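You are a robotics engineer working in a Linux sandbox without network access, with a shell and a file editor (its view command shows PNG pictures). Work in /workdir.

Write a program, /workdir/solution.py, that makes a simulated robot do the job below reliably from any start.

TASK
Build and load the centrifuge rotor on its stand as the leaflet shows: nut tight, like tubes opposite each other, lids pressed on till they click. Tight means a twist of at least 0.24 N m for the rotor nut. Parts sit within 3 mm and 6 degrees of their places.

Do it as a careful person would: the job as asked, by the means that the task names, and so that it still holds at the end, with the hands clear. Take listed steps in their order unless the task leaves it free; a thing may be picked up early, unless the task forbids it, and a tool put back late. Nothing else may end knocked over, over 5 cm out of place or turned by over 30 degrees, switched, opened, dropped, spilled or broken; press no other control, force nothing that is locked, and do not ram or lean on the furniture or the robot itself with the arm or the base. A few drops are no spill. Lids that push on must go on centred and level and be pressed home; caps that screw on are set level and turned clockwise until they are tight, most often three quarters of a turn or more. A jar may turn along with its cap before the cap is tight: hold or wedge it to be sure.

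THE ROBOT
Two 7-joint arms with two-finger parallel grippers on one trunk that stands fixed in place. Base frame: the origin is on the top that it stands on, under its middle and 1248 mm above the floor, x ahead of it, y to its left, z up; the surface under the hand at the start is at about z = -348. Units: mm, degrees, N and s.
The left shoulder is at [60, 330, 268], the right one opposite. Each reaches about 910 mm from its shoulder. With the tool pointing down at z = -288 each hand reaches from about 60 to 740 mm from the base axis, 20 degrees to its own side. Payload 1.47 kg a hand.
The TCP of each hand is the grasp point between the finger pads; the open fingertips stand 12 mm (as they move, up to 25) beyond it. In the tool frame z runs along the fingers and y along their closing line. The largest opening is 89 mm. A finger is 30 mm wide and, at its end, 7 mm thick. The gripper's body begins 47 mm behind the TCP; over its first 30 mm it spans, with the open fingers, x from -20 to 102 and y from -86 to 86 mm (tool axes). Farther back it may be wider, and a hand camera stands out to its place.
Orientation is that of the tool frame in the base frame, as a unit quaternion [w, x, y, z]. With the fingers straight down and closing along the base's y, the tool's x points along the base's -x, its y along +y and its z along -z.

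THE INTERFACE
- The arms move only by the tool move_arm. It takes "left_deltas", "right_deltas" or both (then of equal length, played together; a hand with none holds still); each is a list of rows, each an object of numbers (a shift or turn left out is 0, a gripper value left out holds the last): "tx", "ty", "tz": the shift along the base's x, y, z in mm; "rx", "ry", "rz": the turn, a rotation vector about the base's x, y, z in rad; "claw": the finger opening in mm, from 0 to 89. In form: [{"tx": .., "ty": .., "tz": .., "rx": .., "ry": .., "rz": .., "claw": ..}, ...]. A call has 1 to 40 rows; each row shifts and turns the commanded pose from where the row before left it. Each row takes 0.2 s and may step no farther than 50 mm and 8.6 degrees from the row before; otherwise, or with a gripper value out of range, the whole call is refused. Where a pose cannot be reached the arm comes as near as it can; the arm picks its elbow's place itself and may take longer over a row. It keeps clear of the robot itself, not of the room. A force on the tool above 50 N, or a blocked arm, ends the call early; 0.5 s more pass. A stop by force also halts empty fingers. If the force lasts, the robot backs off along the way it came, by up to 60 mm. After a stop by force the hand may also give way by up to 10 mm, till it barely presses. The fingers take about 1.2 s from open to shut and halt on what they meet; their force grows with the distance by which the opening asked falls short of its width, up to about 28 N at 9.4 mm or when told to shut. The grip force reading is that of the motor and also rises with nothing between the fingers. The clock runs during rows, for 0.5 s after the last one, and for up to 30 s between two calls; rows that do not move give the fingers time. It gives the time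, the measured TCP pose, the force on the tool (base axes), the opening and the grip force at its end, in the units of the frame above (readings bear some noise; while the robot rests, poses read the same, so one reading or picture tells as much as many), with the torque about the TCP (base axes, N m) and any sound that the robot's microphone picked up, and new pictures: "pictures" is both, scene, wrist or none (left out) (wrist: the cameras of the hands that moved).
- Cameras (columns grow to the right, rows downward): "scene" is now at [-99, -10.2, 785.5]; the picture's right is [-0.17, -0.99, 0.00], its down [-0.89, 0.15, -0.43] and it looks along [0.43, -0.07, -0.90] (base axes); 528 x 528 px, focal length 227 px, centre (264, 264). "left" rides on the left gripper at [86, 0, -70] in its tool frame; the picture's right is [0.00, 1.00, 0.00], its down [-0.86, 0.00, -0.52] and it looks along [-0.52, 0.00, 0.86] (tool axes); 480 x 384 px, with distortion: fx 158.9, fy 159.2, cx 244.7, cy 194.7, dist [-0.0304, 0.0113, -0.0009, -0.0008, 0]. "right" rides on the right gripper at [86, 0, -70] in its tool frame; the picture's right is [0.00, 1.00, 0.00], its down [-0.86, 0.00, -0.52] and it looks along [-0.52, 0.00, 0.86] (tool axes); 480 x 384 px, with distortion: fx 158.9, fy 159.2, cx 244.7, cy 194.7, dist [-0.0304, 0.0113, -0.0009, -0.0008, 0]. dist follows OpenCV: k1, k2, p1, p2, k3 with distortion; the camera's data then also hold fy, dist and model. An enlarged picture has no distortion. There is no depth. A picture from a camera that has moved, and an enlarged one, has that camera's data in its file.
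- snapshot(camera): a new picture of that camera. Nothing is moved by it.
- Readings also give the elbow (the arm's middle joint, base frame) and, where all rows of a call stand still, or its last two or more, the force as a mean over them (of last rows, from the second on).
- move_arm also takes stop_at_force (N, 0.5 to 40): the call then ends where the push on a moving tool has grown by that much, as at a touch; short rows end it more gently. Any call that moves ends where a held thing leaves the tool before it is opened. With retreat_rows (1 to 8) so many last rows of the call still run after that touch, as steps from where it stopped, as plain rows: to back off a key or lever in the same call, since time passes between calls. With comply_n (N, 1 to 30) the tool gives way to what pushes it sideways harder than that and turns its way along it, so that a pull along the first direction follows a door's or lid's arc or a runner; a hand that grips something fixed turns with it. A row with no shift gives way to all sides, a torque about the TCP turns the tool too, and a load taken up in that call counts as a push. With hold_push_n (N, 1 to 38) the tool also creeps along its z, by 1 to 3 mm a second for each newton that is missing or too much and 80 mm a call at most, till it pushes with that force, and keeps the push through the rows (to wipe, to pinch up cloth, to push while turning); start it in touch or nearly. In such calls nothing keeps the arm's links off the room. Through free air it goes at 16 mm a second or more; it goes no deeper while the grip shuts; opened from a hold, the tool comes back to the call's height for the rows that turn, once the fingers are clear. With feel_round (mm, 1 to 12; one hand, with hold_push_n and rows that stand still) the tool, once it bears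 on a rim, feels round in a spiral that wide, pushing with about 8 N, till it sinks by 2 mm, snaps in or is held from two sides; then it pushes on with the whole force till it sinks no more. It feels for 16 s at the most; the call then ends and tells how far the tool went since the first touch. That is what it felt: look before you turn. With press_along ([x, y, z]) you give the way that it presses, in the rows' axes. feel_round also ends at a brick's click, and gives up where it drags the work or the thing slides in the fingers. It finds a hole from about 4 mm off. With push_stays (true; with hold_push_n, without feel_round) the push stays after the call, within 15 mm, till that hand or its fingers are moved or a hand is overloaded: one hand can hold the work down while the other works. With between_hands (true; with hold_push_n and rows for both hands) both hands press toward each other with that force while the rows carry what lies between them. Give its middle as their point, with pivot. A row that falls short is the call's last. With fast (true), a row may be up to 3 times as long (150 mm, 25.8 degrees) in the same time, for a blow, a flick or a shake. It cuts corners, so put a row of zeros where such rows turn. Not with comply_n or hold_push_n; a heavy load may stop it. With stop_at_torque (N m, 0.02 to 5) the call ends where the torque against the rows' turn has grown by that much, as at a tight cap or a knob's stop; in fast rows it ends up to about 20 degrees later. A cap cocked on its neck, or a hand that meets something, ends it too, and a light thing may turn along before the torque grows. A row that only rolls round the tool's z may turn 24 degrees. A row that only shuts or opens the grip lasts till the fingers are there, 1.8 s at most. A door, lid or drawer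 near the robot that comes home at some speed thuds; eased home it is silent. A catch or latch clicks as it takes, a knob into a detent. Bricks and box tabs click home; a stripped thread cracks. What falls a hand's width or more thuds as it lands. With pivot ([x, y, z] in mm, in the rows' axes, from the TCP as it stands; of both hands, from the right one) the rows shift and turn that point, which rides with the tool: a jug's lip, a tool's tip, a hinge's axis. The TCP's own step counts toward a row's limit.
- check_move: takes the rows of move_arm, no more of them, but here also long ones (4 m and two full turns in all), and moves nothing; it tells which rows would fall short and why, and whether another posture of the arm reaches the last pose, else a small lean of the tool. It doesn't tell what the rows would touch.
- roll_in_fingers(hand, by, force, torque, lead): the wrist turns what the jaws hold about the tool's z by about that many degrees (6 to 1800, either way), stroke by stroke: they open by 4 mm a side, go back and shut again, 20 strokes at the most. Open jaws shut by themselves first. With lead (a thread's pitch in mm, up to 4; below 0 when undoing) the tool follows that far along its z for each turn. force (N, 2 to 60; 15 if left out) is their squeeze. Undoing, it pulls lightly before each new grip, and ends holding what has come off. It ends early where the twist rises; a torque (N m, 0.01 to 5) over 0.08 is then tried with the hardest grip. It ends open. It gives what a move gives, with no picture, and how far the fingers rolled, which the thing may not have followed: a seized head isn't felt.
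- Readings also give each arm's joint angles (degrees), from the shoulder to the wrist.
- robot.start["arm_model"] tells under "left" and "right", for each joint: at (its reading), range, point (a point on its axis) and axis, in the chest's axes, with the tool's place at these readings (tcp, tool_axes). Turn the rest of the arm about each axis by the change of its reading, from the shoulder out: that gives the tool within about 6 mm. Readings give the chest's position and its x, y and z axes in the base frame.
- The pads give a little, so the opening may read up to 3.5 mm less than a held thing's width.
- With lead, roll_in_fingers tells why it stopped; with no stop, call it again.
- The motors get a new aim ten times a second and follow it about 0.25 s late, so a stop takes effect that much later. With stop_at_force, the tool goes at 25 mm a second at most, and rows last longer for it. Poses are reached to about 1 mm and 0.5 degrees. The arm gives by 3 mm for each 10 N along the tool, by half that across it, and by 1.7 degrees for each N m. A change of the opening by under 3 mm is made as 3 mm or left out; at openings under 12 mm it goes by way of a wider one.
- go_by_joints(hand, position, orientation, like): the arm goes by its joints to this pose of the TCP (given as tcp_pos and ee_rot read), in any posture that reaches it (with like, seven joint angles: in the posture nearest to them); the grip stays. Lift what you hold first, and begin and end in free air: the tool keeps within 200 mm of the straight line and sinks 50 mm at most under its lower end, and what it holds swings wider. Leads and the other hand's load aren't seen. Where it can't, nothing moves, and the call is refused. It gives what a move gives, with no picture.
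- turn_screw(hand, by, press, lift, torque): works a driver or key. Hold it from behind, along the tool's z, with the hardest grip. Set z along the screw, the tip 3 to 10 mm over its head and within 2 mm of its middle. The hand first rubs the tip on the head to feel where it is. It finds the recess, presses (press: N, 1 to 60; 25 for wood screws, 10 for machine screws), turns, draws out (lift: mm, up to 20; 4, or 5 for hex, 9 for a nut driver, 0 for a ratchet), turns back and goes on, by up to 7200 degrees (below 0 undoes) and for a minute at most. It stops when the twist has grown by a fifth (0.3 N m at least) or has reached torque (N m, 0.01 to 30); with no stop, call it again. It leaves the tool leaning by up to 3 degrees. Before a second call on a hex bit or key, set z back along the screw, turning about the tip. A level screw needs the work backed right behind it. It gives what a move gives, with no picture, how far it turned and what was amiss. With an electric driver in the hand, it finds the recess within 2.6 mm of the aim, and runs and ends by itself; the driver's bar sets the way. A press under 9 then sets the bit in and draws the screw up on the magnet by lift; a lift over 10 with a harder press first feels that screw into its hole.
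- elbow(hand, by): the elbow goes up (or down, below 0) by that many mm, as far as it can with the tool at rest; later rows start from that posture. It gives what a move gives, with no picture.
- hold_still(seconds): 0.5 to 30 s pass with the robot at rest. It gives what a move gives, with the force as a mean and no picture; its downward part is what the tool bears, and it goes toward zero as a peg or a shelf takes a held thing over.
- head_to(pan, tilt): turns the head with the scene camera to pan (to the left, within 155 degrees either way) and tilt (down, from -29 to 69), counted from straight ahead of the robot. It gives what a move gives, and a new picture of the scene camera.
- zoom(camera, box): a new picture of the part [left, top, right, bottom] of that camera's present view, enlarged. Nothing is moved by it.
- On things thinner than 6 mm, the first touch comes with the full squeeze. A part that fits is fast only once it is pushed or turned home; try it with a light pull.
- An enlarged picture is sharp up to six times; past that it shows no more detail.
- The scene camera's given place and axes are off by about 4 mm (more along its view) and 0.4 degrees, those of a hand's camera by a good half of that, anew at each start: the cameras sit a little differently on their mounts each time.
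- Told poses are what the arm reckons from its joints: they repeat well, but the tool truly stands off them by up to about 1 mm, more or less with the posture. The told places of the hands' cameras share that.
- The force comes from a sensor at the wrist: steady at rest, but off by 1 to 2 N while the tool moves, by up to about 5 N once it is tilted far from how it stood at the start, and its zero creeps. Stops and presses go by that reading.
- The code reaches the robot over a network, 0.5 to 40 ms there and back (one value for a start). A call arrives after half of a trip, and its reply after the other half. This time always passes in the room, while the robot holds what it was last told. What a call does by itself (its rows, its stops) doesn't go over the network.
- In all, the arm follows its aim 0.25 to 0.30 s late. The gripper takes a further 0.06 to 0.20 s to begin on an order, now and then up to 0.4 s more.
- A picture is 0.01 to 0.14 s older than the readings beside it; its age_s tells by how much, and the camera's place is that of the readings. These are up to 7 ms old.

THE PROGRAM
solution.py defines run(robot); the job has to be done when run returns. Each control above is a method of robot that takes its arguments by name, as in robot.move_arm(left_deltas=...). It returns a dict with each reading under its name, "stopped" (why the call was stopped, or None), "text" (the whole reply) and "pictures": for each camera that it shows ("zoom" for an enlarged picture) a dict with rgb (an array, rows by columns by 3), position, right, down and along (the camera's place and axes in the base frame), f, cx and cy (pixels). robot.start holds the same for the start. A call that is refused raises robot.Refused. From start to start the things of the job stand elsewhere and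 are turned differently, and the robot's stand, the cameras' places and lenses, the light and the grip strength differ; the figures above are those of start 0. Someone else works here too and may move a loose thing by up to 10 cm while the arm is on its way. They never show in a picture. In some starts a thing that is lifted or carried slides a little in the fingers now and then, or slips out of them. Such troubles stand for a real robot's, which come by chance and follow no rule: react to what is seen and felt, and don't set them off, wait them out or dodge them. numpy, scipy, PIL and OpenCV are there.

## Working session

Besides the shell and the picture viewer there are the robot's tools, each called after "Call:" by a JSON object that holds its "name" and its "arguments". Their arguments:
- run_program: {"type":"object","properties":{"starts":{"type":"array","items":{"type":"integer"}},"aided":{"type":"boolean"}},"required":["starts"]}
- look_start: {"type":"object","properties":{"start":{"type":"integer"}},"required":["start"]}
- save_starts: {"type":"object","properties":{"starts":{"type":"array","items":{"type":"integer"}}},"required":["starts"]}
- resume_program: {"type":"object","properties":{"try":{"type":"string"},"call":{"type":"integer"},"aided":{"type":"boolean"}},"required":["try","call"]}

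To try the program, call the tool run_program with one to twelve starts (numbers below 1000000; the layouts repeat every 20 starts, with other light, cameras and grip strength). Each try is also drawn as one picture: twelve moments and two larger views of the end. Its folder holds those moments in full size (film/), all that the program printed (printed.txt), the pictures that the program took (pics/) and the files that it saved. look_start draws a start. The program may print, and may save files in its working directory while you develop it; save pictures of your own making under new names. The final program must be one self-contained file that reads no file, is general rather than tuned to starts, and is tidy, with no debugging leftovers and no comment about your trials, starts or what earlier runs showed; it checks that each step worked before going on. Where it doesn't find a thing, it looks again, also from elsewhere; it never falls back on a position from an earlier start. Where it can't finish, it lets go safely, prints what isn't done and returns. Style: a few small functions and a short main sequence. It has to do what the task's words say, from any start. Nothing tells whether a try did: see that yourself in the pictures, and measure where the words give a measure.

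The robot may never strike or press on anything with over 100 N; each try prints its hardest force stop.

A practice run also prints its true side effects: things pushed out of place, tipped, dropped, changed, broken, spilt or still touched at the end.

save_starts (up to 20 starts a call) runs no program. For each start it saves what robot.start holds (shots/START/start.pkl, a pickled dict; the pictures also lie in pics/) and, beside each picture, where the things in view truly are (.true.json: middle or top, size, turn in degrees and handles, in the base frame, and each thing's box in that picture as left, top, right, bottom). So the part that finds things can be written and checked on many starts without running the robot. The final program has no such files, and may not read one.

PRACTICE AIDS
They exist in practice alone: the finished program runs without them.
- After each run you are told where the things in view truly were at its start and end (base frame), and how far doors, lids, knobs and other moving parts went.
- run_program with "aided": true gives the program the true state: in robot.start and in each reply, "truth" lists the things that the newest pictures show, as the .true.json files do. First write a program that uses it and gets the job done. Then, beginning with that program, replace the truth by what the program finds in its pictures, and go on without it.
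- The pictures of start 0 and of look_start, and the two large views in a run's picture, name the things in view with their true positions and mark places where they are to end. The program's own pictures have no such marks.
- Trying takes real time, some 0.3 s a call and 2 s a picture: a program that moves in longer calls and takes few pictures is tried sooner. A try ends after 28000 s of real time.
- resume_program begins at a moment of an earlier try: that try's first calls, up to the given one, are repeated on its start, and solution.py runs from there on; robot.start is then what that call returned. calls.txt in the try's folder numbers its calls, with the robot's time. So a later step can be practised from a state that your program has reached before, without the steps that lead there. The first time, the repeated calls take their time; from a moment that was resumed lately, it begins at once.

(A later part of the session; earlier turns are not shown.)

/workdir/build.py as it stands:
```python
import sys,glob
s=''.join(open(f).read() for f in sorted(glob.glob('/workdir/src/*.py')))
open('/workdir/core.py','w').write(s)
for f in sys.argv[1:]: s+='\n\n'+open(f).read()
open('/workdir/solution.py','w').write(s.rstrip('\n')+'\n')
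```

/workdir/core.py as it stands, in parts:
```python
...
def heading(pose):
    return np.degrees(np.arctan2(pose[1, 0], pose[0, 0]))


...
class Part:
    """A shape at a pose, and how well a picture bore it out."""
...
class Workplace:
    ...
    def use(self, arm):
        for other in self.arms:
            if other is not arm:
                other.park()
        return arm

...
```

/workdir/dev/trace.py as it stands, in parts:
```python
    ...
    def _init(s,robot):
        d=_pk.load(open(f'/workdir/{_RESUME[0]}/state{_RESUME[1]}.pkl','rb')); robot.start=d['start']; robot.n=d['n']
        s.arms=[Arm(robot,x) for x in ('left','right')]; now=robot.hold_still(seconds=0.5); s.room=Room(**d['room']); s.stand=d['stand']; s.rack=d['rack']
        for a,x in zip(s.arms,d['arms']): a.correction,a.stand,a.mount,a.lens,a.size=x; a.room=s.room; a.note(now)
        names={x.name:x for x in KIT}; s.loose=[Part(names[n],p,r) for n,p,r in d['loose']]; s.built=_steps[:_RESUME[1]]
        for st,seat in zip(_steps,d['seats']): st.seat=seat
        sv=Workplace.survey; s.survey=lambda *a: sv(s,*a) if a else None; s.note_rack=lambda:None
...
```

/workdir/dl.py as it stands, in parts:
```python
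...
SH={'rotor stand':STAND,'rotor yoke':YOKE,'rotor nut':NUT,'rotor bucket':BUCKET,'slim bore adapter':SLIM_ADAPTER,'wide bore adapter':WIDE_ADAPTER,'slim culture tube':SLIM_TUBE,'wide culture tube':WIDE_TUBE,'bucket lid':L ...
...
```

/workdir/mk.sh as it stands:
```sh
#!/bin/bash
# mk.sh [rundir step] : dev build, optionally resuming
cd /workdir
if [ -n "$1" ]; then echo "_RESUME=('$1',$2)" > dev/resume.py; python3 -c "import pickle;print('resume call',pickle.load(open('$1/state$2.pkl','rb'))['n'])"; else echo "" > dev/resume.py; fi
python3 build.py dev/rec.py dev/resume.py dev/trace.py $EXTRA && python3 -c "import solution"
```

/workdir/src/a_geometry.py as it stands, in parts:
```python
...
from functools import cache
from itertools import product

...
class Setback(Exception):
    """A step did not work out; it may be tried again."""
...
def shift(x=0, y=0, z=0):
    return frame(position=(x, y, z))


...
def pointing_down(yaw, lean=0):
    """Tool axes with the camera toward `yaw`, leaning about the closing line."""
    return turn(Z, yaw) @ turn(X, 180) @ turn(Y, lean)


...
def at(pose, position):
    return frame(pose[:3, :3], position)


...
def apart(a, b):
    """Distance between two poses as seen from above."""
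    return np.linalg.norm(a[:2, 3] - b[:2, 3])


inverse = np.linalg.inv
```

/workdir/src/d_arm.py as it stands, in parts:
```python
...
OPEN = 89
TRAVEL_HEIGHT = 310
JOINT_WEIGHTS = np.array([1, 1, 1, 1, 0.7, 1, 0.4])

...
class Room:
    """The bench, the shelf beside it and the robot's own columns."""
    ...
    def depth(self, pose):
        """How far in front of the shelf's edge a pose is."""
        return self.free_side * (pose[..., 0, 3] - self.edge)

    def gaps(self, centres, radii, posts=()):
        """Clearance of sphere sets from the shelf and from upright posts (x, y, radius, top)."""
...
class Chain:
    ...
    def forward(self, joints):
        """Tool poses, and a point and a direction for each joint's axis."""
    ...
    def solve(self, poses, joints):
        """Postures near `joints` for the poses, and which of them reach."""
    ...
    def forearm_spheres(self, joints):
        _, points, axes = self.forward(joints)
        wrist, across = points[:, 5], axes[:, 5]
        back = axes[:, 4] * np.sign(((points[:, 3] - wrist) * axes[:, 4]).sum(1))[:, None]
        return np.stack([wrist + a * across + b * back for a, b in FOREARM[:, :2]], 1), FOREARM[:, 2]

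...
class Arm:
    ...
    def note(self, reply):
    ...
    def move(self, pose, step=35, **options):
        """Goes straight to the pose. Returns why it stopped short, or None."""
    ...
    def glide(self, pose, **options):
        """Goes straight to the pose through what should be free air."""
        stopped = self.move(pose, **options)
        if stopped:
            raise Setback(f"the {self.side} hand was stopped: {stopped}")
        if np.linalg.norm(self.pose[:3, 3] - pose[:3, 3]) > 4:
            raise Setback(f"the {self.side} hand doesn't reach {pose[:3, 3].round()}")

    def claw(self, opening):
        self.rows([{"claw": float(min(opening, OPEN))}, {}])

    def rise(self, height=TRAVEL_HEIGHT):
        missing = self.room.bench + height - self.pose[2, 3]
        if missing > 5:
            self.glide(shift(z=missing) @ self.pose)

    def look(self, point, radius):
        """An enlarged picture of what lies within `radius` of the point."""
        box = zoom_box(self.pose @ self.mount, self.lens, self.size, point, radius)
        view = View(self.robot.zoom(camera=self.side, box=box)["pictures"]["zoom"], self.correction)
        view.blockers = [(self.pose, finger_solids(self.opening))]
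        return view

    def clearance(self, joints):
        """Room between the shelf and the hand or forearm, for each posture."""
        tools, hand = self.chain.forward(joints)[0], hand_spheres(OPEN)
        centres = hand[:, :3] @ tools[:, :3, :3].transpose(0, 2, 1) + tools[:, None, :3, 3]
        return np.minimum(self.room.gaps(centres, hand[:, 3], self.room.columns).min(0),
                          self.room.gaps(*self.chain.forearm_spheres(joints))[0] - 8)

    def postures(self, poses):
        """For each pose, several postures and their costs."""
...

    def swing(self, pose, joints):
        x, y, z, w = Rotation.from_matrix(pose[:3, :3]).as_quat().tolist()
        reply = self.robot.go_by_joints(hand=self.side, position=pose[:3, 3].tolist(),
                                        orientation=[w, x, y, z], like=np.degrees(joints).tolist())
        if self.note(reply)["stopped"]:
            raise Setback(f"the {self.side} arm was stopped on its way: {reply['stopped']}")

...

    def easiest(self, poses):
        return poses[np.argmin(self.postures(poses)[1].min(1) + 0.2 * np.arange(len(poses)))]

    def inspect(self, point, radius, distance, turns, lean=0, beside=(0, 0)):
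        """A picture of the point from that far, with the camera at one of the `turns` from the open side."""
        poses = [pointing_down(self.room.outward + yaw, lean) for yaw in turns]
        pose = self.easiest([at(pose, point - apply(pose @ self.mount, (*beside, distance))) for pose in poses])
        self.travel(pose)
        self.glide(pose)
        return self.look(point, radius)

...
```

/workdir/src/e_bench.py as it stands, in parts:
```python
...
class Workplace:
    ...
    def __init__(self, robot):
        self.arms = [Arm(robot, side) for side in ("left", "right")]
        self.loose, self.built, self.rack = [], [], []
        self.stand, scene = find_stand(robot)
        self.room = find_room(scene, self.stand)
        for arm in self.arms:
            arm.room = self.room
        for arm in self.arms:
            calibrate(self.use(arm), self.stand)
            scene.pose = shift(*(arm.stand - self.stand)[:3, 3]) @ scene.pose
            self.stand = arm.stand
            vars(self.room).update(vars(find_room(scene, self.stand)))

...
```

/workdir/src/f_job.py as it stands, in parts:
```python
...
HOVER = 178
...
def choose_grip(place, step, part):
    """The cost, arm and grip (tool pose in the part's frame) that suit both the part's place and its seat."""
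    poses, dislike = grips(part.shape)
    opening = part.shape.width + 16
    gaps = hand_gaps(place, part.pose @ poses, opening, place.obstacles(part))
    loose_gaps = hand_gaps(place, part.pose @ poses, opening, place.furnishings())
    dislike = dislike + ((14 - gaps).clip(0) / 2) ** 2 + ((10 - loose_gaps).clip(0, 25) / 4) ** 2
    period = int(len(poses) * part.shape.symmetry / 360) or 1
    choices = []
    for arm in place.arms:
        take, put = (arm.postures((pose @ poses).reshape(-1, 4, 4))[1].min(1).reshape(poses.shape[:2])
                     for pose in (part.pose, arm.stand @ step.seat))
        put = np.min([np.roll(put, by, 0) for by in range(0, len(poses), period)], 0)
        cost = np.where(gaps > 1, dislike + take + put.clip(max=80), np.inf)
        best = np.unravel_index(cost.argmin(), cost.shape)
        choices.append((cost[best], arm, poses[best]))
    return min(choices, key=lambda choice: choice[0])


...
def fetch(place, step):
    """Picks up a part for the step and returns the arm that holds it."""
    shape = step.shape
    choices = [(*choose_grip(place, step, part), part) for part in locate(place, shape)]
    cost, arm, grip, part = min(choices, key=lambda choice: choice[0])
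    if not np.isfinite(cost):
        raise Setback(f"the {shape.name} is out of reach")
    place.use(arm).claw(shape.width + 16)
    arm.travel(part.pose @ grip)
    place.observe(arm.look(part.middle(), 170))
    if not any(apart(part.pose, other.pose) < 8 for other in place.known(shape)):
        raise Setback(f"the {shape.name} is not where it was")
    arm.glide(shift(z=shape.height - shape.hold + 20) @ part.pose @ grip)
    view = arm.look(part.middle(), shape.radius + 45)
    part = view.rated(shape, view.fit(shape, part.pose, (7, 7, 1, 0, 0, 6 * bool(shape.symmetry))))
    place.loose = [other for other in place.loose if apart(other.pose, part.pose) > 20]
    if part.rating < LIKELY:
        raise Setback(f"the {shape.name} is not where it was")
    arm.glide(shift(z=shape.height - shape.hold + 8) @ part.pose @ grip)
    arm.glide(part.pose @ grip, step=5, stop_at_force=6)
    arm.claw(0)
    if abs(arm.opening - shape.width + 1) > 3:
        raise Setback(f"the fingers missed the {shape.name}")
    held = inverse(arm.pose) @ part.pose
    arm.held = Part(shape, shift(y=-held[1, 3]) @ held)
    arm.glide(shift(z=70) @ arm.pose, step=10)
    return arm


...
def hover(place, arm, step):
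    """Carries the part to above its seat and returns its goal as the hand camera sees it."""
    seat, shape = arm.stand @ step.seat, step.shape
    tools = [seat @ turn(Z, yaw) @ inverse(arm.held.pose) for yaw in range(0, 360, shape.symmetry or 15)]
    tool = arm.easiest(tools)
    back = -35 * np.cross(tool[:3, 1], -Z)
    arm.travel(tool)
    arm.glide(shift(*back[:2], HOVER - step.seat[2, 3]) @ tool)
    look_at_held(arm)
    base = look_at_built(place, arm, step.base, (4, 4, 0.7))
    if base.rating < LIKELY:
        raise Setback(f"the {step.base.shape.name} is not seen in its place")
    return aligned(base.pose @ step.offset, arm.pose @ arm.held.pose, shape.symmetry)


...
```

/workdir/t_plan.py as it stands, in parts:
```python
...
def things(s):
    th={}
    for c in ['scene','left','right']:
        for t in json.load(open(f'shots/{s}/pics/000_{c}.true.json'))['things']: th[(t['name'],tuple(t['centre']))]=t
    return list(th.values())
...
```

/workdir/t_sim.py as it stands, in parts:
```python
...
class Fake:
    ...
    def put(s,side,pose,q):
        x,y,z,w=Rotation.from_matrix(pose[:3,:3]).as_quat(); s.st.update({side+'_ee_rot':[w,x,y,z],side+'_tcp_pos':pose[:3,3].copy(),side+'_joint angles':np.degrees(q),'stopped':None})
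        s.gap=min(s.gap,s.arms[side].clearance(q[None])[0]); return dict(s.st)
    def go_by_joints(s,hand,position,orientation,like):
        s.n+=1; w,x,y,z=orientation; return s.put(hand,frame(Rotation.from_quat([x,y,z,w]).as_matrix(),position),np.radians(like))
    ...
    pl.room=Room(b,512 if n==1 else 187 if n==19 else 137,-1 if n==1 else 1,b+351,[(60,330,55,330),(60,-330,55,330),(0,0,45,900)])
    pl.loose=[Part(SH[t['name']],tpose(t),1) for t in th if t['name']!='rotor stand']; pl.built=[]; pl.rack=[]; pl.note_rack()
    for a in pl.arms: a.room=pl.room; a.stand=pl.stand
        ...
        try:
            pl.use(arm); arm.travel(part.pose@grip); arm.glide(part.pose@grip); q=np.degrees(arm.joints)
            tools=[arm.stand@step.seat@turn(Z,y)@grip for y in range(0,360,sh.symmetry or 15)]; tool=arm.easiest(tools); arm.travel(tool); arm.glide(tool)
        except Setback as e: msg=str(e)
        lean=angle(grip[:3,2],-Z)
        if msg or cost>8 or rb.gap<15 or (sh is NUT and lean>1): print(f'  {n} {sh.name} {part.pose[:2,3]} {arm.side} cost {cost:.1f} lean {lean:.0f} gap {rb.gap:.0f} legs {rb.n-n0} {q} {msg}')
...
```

```bash
cd /workdir && python3 - <<'E'
s=open('src/d_arm.py').read()
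a=s.index("    def swing(self, pose, joints):"); b=s.index("    def easiest(")
s=s[:a]+'''    def ascent(self, pose, joints):
        """Postures from a pose up to travel height, bearing away from the shelf once above the loose parts."""
        (x, y, z), room = pose[:3, 3], self.room
        clear = max(z, room.bench + CLEAR_HEIGHT + (self.held.pose[2, 3] if self.held else 25))
        top = x + room.free_side * max(180 - room.depth(pose), 0), y, max(z, room.bench + TRAVEL_HEIGHT)
        found = [joints]
        for start, end in pairwise(np.array([(x, y, z), (x, y, clear), top])):
            for place in np.linspace(start, end, int(np.linalg.norm(end - start) / 80 + 0.95) + 1)[1:]:
                found.append(self.chain.solve(at(pose, place), found[-1:])[0][0])
        return found

    def follow(self, postures):
        for joints in postures:
            pose = self.chain.forward(joints[None])[0][0]
            x, y, z, w = Rotation.from_matrix(pose[:3, :3]).as_quat().tolist()
            reply = self.robot.go_by_joints(hand=self.side, position=pose[:3, 3].tolist(),
                                            orientation=[w, x, y, z], like=np.degrees(joints).tolist())
            if self.note(reply)["stopped"]:
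                raise Setback(f"the {self.side} arm was stopped on its way: {reply['stopped']}")

    def travel(self, pose, lift=0):
        """Goes over everything to `lift` above the pose, in a posture that can go on down to it."""
        end = shift(z=lift) @ pose
        (options,), (costs,) = self.postures([pose])
        for goal in options[np.argsort(costs)][:np.isfinite(costs).sum()]:
            try:
                self.follow(self.ascent(self.pose, self.joints)[1:])
                descent = self.ascent(end, self.chain.solve(end, [goal])[0][0])[::-1]
                route = self.route(descent[0])
                if route:
                    self.follow(route + descent[1:])
                    return self.glide(end)
            except self.robot.Refused:
                continue
        raise Setback(f"the {self.side} arm finds no way to {pose[:3, 3].round()}")

'''+s[b:]
a=s.index("    def rise("); b=s.index("    def look(self")
s=s[:a]+s[b:]
s=s.replace("TRAVEL_HEIGHT = 310\n","CLEAR_HEIGHT = 138\nTRAVEL_HEIGHT = 310\n")
s=s.replace("        self.travel(pose)\n        self.glide(pose)\n","        self.travel(pose)\n")
open('src/d_arm.py','w').write(s)
s=open('src/a_geometry.py').read()
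s=s.replace("import product","import pairwise, product")
open('src/a_geometry.py','w').write(s)
s=open('src/f_job.py').read()
s=s.replace("    arm.travel(part.pose @ grip)\n","    arm.travel(part.pose @ grip, 180 - grip[2, 3])\n")
s=s.replace('''    arm.travel(tool)
    arm.glide(shift(*back[:2], HOVER - step.seat[2, 3]) @ tool)
''','''    arm.travel(shift(*back[:2]) @ tool, HOVER - step.seat[2, 3])
''')
s=s.replace('''            for arm in place.arms:
                arm.rise()
''','''            for arm in place.arms:
                arm.move(shift(z=max(place.room.bench + 170 - arm.pose[2, 3], 0)) @ arm.pose)
''')
open('src/f_job.py','w').write(s)
s=open('t_sim.py').read()
s=s.replace("pl.use(arm); arm.travel(part.pose@grip); arm.glide(part.pose@grip); q=np.degrees(arm.joints)","pl.use(arm); arm.travel(part.pose@grip,180-grip[2,3]); arm.glide(part.pose@grip); q=np.degrees(arm.joints); arm.held=Part(sh,inverse(grip)); arm.glide(shift(z=70)@arm.pose)")
s=s.replace("arm.travel(tool); arm.glide(tool)","arm.travel(tool,HOVER-step.seat[2,3]); arm.glide(tool); arm.glide(shift(z=40)@tool)")
s=s.replace("        lean=angle","        arm.held=None; lean=angle")
open('t_sim.py','w').write(s)
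E
python3 --version; python3 build.py; (python3 t_sim.py 0 1 2 3 4 5 6 7 8 9 > /tmp/a.txt 2>&1 &  python3 t_sim.py 10 11 12 13 14 15 16 17 18 19 > /tmp/b.txt 2>&1; wait); cat /tmp/a.txt /tmp/b.txt | grep -v "^[0-9]* legs"; grep -h "^[0-9]* legs" /tmp/a.txt | head -3
```

```text
Python 3.13.15
  1 bucket [247. 407.] left cost 4.5 lean 0 gap 99 legs 2 [ -3. -18.  -4. 159.  -2.  39.  75.] the left arm finds no way to [247. 407.  97.]
  1 slim adapter [ 457. -285.] left cost 36.4 lean 20 gap 27 legs 13 [  61.   52.    1.   63.  -21.   55. -116.] 
  5 bucket [ 211. -230.] left cost 17.8 lean 10 gap 15 legs 16 [ 56.  86.  25.  66. -33.  44.  45.] 
  9 bucket [ 207. -312.] right cost 25.0 lean 10 gap 9 legs 17 [   3.   66.    2.  134.  156.   14. -109.] 
  9 slim adapter [201. 253.] left cost 9.9 lean 10 gap 18 legs 13 [ 47.  63.  -8. 140. 138.  26. -66.] 
  11 bucket [ 203. -332.] right cost 41.6 lean 10 gap 6 legs 17 [ -46.   70.   11.  136. -146.   19.  151.] 
  14 slim adapter [189. 333.] left cost 38.0 lean 20 gap 24 legs 18 [  24.   66.   -2.  136.  114.    7. -101.] 
  16 bucket [ 205. -253.] right cost 28.6 lean 20 gap 3 legs 21 [-43.  87.  33. 145.  46. -39. -15.] 
  16 wide adapter [195. 339.] left cost 15.6 lean 20 gap 30 legs 16 [ 10.  65.   1. 136. 111.   6. -91.] 
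  19 wide adapter [263. 392.] left cost 15.3 lean 10 gap 10 legs 17 [-12.  62.   3. 129. 130.   5. -92.] 
0 legs 182 cpu 15
1 legs 194 cpu 16
2 legs 173 cpu 17
```

```bash
cd /workdir
cat > /tmp/d.py <<'E'
import sys; sys.argv=['x']; sys.path.insert(0,'/workdir')
exec(open('/workdir/t_sim.py').read())
n=1; rb=Fake(n); th=[t for t in things(n) if t['name'] in SH]
for t in th: print(t['name'],t['centre'],t['yaw'])
a=Arm(rb,'left'); rb.arms={'left':a}; a.room=Room(0,512,-1,351,[(60,330,55,330),(60,-330,55,330),(0,0,45,900)])
print(a.pose[:3,3],np.degrees(a.joints))
P=at(pointing_down(90),[247,407,97]); (o,),(c,)=a.postures([P]); print(np.degrees(o),c)
g=o[c.argmin()]; d=np.array(a.ascent(P,g)); print(np.degrees(d),a.chain.forward(d)[0][:,:3,3],a.clearance(d))
d=np.array(a.ascent(a.pose,a.joints)); print(np.degrees(d),a.chain.forward(d)[0][:,:3,3],a.clearance(d))
E
python3 /tmp/d.py
```

```text
rotor stand [186.0, -1.0, 64.0] -83.0
rotor yoke [257.0, 210.0, 14.0] -90.0
wide bore adapter [237.0, -336.0, 48.0] -176.0
wide culture tube [217.0, -488.0, 58.0] 121.0
rotor bucket [111.0, 225.0, 44.0] -119.0
slim bore adapter [122.0, -228.0, 48.0] 61.0
slim culture tube [274.0, -405.0, 65.0] -90.0
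rotor bucket [370.0, 365.0, 44.0] 170.0
wide bore adapter [365.0, -329.0, 48.0] 27.0
wide culture tube [297.0, -492.0, 58.0] 29.0
rotor bucket [247.0, 407.0, 44.0] 5.0
slim bore adapter [457.0, -285.0, 48.0] -53.0
slim culture tube [386.0, -405.0, 65.0] -90.0
rotor nut [349.0, 480.0, 10.0] -111.0
bucket lid [138.0, -149.0, 27.0] -75.0
bucket lid [208.0, -243.0, 27.0] 111.0
[461.  39. 270.] [  28.    4.    8.  106.   -0.   71. -144.]
[[  44. -110.  -66.  175.  -78.  125. -169.]
 [ -16.  -50.   -9.  175.   -9.   52.   74.]
 [ -51.  -57.   38.  175.   36.   60.   42.]
 [ -28.  -50.    7.  175.    7.   52.   63.]
 [  47.   29.  -95.  133.  169.  -67.  169.]
 [ -13.  -51.  -13.  175.  -13.   52.   76.]] [inf inf inf inf inf inf]
[[  44. -110.  -66.  175.  -78.  125. -169.]
 [ 125. -110.  -15.  155.  -41.  164. -169.]
 [ 124. -110.  -14.  143.  -35.  159. -169.]
 [ 125. -110.  -13.  131.  -31.  156. -169.]] [[214. 445.  89.]
 [250. 411. 260.]
 [245. 404. 280.]
 [247. 407. 310.]] [63. 45. 48. 74.]
[[  28.    4.    8.  106.   -0.   71. -144.]
 [  30.   -7.   10.  114.    1.   73. -140.]
 [  32.  -16.   13.  120.    4.   76. -136.]] [[461.  39. 271.]
 [396.  39. 290.]
 [332.  39. 310.]] [ -6.  60. 127.]
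```

```bash
cd /workdir && cat > /tmp/d.py <<'E'
import sys; sys.argv=['x','1']; sys.path.insert(0,'/workdir')
import core,numpy as np
_r=core.Arm.route
def r(s,g):
    o=_r(s,g)
    if not o:
        e=np.array([s.joints,g]); print('no route',s.side,np.degrees(e),s.chain.forward(e)[0][:,:3,3],s.clearance(e),s.chain.forward(e)[0][:,2,2]*100)
    return o
core.Arm.route=r
_p=core.Arm.travel
def t(s,p,l=0):
    (o,),(c,)=s.postures([p]); print(s.side,p[:3,3],'yaw',round(core.heading(p)),c,np.degrees(o[c.argmin()])); return _p(s,p,l)
core.Arm.travel=t
exec(open('/workdir/t_sim.py').read())
E
python3 /tmp/d.py
```

```text
left [262. 500. 380.] yaw 0 [ 1.  1.  1.  1.  1. inf] [-39. -40.  -1. 126.  -0.  94. -40.]
right [257. 210.  20.] yaw 0 [ 6.  2.  3.  1. inf  1.] [ 63.  36.   8. 103.  -7.  41.  74.]
right [186.  -1. 104.] yaw 7 [ 0.  0.  1.  0. inf  0.] [ 71. -10.  -2. 151.  -1.  40.  63.]
right [ 262. -500.  380.] yaw 0 [ 1.  1.  1.  1.  1. inf] [-25. -41.  -9. 126.  -6.  94. -32.]
left [349. 480.  28.] yaw -6 [ 0.  0.  0.  1.  0. inf] [-35.  -1.   8. 159.   0.  22. -34.]
left [186.  -1. 140.] yaw 22 [ 2. inf inf  1.  1. inf] [ 64. -15.   5. 148.   2.  47.  90.]
left [370. 365.  97.] yaw 80 [ 1.  0.  1.  0. inf  0.] [ -3. -18.  -4. 159.  -2.  39.  75.]
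left [195. -72. 127.] yaw 7 [ 1.  1.  6.  0. inf  0.] [ 65.  -0.   7. 135.   0.  45.  78.]
left [247. 407.  97.] yaw 110 [inf inf inf inf  4. inf] [ 76. -64. -69. 160. 118. -72. -13.]
no route left [[ 64. -11.   7. 115.   1.  76.  77.]
 [ 63. -49. -41. 131. 150. -89. -37.]] [[195. -72. 310.]
 [249. 406. 309.]] [106.  67.] [-100. -100.]
  1 bucket [247. 407.] left cost 4.5 lean 0 gap 99 legs 2 [ -3. -18.  -4. 159.  -2.  39.  75.] the left arm finds no way to [247. 407.  97.]
left [262. 500. 380.] yaw 45 [ 1.  1.  1.  1. inf inf] [-38. -40.  -1. 126.  -1.  94.   6.]
right [111. 225.  99.] yaw -29 [ 5. inf  3. inf  3. 10.] [ 83.  23.  -1. 110.  14.  44. 101.]
right [257.   8. 129.] yaw 97 [ 1.  1.  1.  1. 11. inf] [ 65.  -1.  -2. 134.  -7.  55. -30.]
right [ 262. -500.  380.] yaw 0 [ 1.  0.  0.  0.  1. inf] [-25. -41.  -9. 126.  -6.  94. -32.]
left [ 122. -228.  112.] yaw 16 [ 4. inf inf inf  2. 11.] [ 81.  24.  -0. 106.  13.  50.  88.]
left [195. -72. 146.] yaw -128 [ 1.  1.  1.  1.  1. inf] [ 79.   2.  -4. 128.  -9.  56. -47.]
left [ 457. -285.  114.] yaw 172 [ 1. inf inf  1. inf  1.] [  61.   52.    1.   63.  -21.   55. -116.]
left [177.  70. 148.] yaw -38 [ 1.  1.  1.  1. inf  8.] [ 71. -15. -10. 144.   6.  69.  20.]
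  1 slim adapter [ 457. -285.] left cost 36.4 lean 20 gap 27 legs 13 [  61.   52.    1.   63.  -21.   55. -116.] 
left [ 237. -336.  110.] yaw -71 [ 0.  0.  1.  1. inf inf] [76. 53. -2. 58.  2. 70.  3.]
left [257.   8. 144.] yaw -173 [ 1. inf inf  1. inf  1.] [  62.  -11.   -4.  143.   -1.   47. -114.]
left [262. 500. 380.] yaw 0 [ 1.  1.  1.  1.  1. inf] [-25. -41.  -9. 126.  -6.  94. -32.]
right [ 365. -329.  110.] yaw 12 [ 0.  0.  0.  0. 15. inf] [ -4. -21.   5. 159.   3.  42. -14.]
right [115. -10. 144.] yaw 37 [ 3.  2.  2.  2. inf  2.] [ 65. -22.  15. 153.   8.  49.  37.]
right [ 386. -405.  133.] yaw -45 [ 0.  0.  0.  0. inf  0.] [ -2. -18. -11. 152.  -5.  46.  36.]
right [195. -72. 167.] yaw -38 [ 1. inf  1. inf  1. 10.] [ 57. -32.   6. 157.   4.  55.  97.]
right [ 274. -405.  133.] yaw -45 [ 2.  2.  2.  2. inf  2.] [ 21. -59. -43. 168. -39.  68.  58.]
right [177.  70. 167.] yaw 142 [inf  1.  1.  2.  1. inf] [ 70.  -6.   3. 134.   0.  52. -69.]
right [ 297. -492.  123.] yaw 14 [ 1.  1.  0.  1.  1. inf] [-22. -28. -13. 162.  -8.  46. -42.]
right [257.   8. 162.] yaw -8 [ 2.  1.  2.  1. inf  1.] [ 48. -10.  11. 139.   3.  51.  66.]
right [ 217. -488.  125.] yaw -44 [ 1.  1.  1.  1. 16. inf] [-34. -35. -12. 164.  -7.  61.   5.]
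right [115. -10. 164.] yaw 22 [ 2.  1.  1.  1. inf  1.] [ 61. -19.  14. 146.  14.  60.  44.]
right [ 262. -500.  380.] yaw 0 [ 1.  1.  1.  1.  1. inf] [-25. -41.  -9. 126.  -6.  94. -32.]
left [ 138. -149.   50.] yaw -90 [4. 1. 1. 1. 5. 6.] [ 76.  19.   5. 125.  -3.  36.  -7.]
left [195. -72. 162.] yaw -98 [ 0.  0.  0.  1.  7. inf] [ 68.  -4.   4. 133.   0.  51. -27.]
left [ 208. -243.   50.] yaw -84 [ 0.  0.  0.  1. inf inf] [72. 36.  4. 98. -3. 47. -6.]
left [177.  70. 162.] yaw -98 [ 0.  0.  0.  0.  1. inf] [ 63. -33.   2. 158.   2.  55. -34.]
1 legs 194 cpu 13
```

```bash
cd /workdir && python3 - <<'E'
s=open('src/d_arm.py').read()
s=s.replace("self.room.gaps(*self.chain.forearm_spheres(joints))[0] - 8)","self.room.gaps(*self.chain.forearm_spheres(joints), self.room.columns).min(0) - 8)")
open('src/d_arm.py','w').write(s)
s=open('src/e_bench.py').read()
s=s.replace("self.loose, self.built, self.rack = [], [], []","self.loose, self.built, self.rack, self.tried = [], [], [], []")
open('src/e_bench.py','w').write(s)
s=open('src/f_job.py').read()
s=s.replace('''        cost = np.where(gaps > 1, dislike + take + put.clip(max=80), np.inf)
''','''        cost = np.where(gaps > 1, dislike + take + put.clip(max=80), np.inf)
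        for tool in (tool for user, tool in place.tried if user is arm and apart(tool, part.pose) < 10):
            cost += 12 * np.exp(-(((part.pose @ poses - tool)[..., :3, :3] / 0.3) ** 2).sum((2, 3)))
''')
s=s.replace('''    place.use(arm).claw(shape.width + 16)
''','''    place.tried.append((arm, part.pose @ grip))
    place.use(arm).claw(shape.width + 16)
''')
open('src/f_job.py','w').write(s)
s=open('dev/trace.py').read()
s=s.replace("s.rack=d['rack']","s.rack=d['rack']; s.tried=[]")
open('dev/trace.py','w').write(s)
s=open('t_sim.py').read()
s=s.replace("pl.rack=[];","pl.rack=[]; pl.tried=[];")
open('t_sim.py','w').write(s)
E
./mk.sh; python3 t_sim.py 1 11
```

```text
  1 bucket [247. 407.] left cost 4.5 lean 0 gap 33 legs 2 [ -3. -18.  -4. 159.  -2.  39.  75.] the left arm finds no way to [247. 407.  97.]
  1 bucket [111. 225.] right cost 9.5 lean 0 gap 8 legs 13 [ 52.  31.  38. 105. -23.  52. -66.] 
  1 slim adapter [ 122. -228.] left cost 6.8 lean 0 gap 11 legs 15 [ 60.  27.  27. 104. -16.  52.  20.] 
  1 slim adapter [ 457. -285.] left cost 36.5 lean 20 gap 27 legs 13 [  61.   52.    1.   63.  -21.   55. -116.] 
  1 lid [ 138. -149.] left cost 1.7 lean 0 gap -5 legs 14 [ 43.  24.  39. 124. -24.  39.   8.] 
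1 legs 200 cpu 12
  11 bucket [ 203. -332.] right cost 41.6 lean 10 gap 6 legs 17 [ -46.   70.   11.  136. -146.   19.  151.] 
11 legs 190 cpu 11
```

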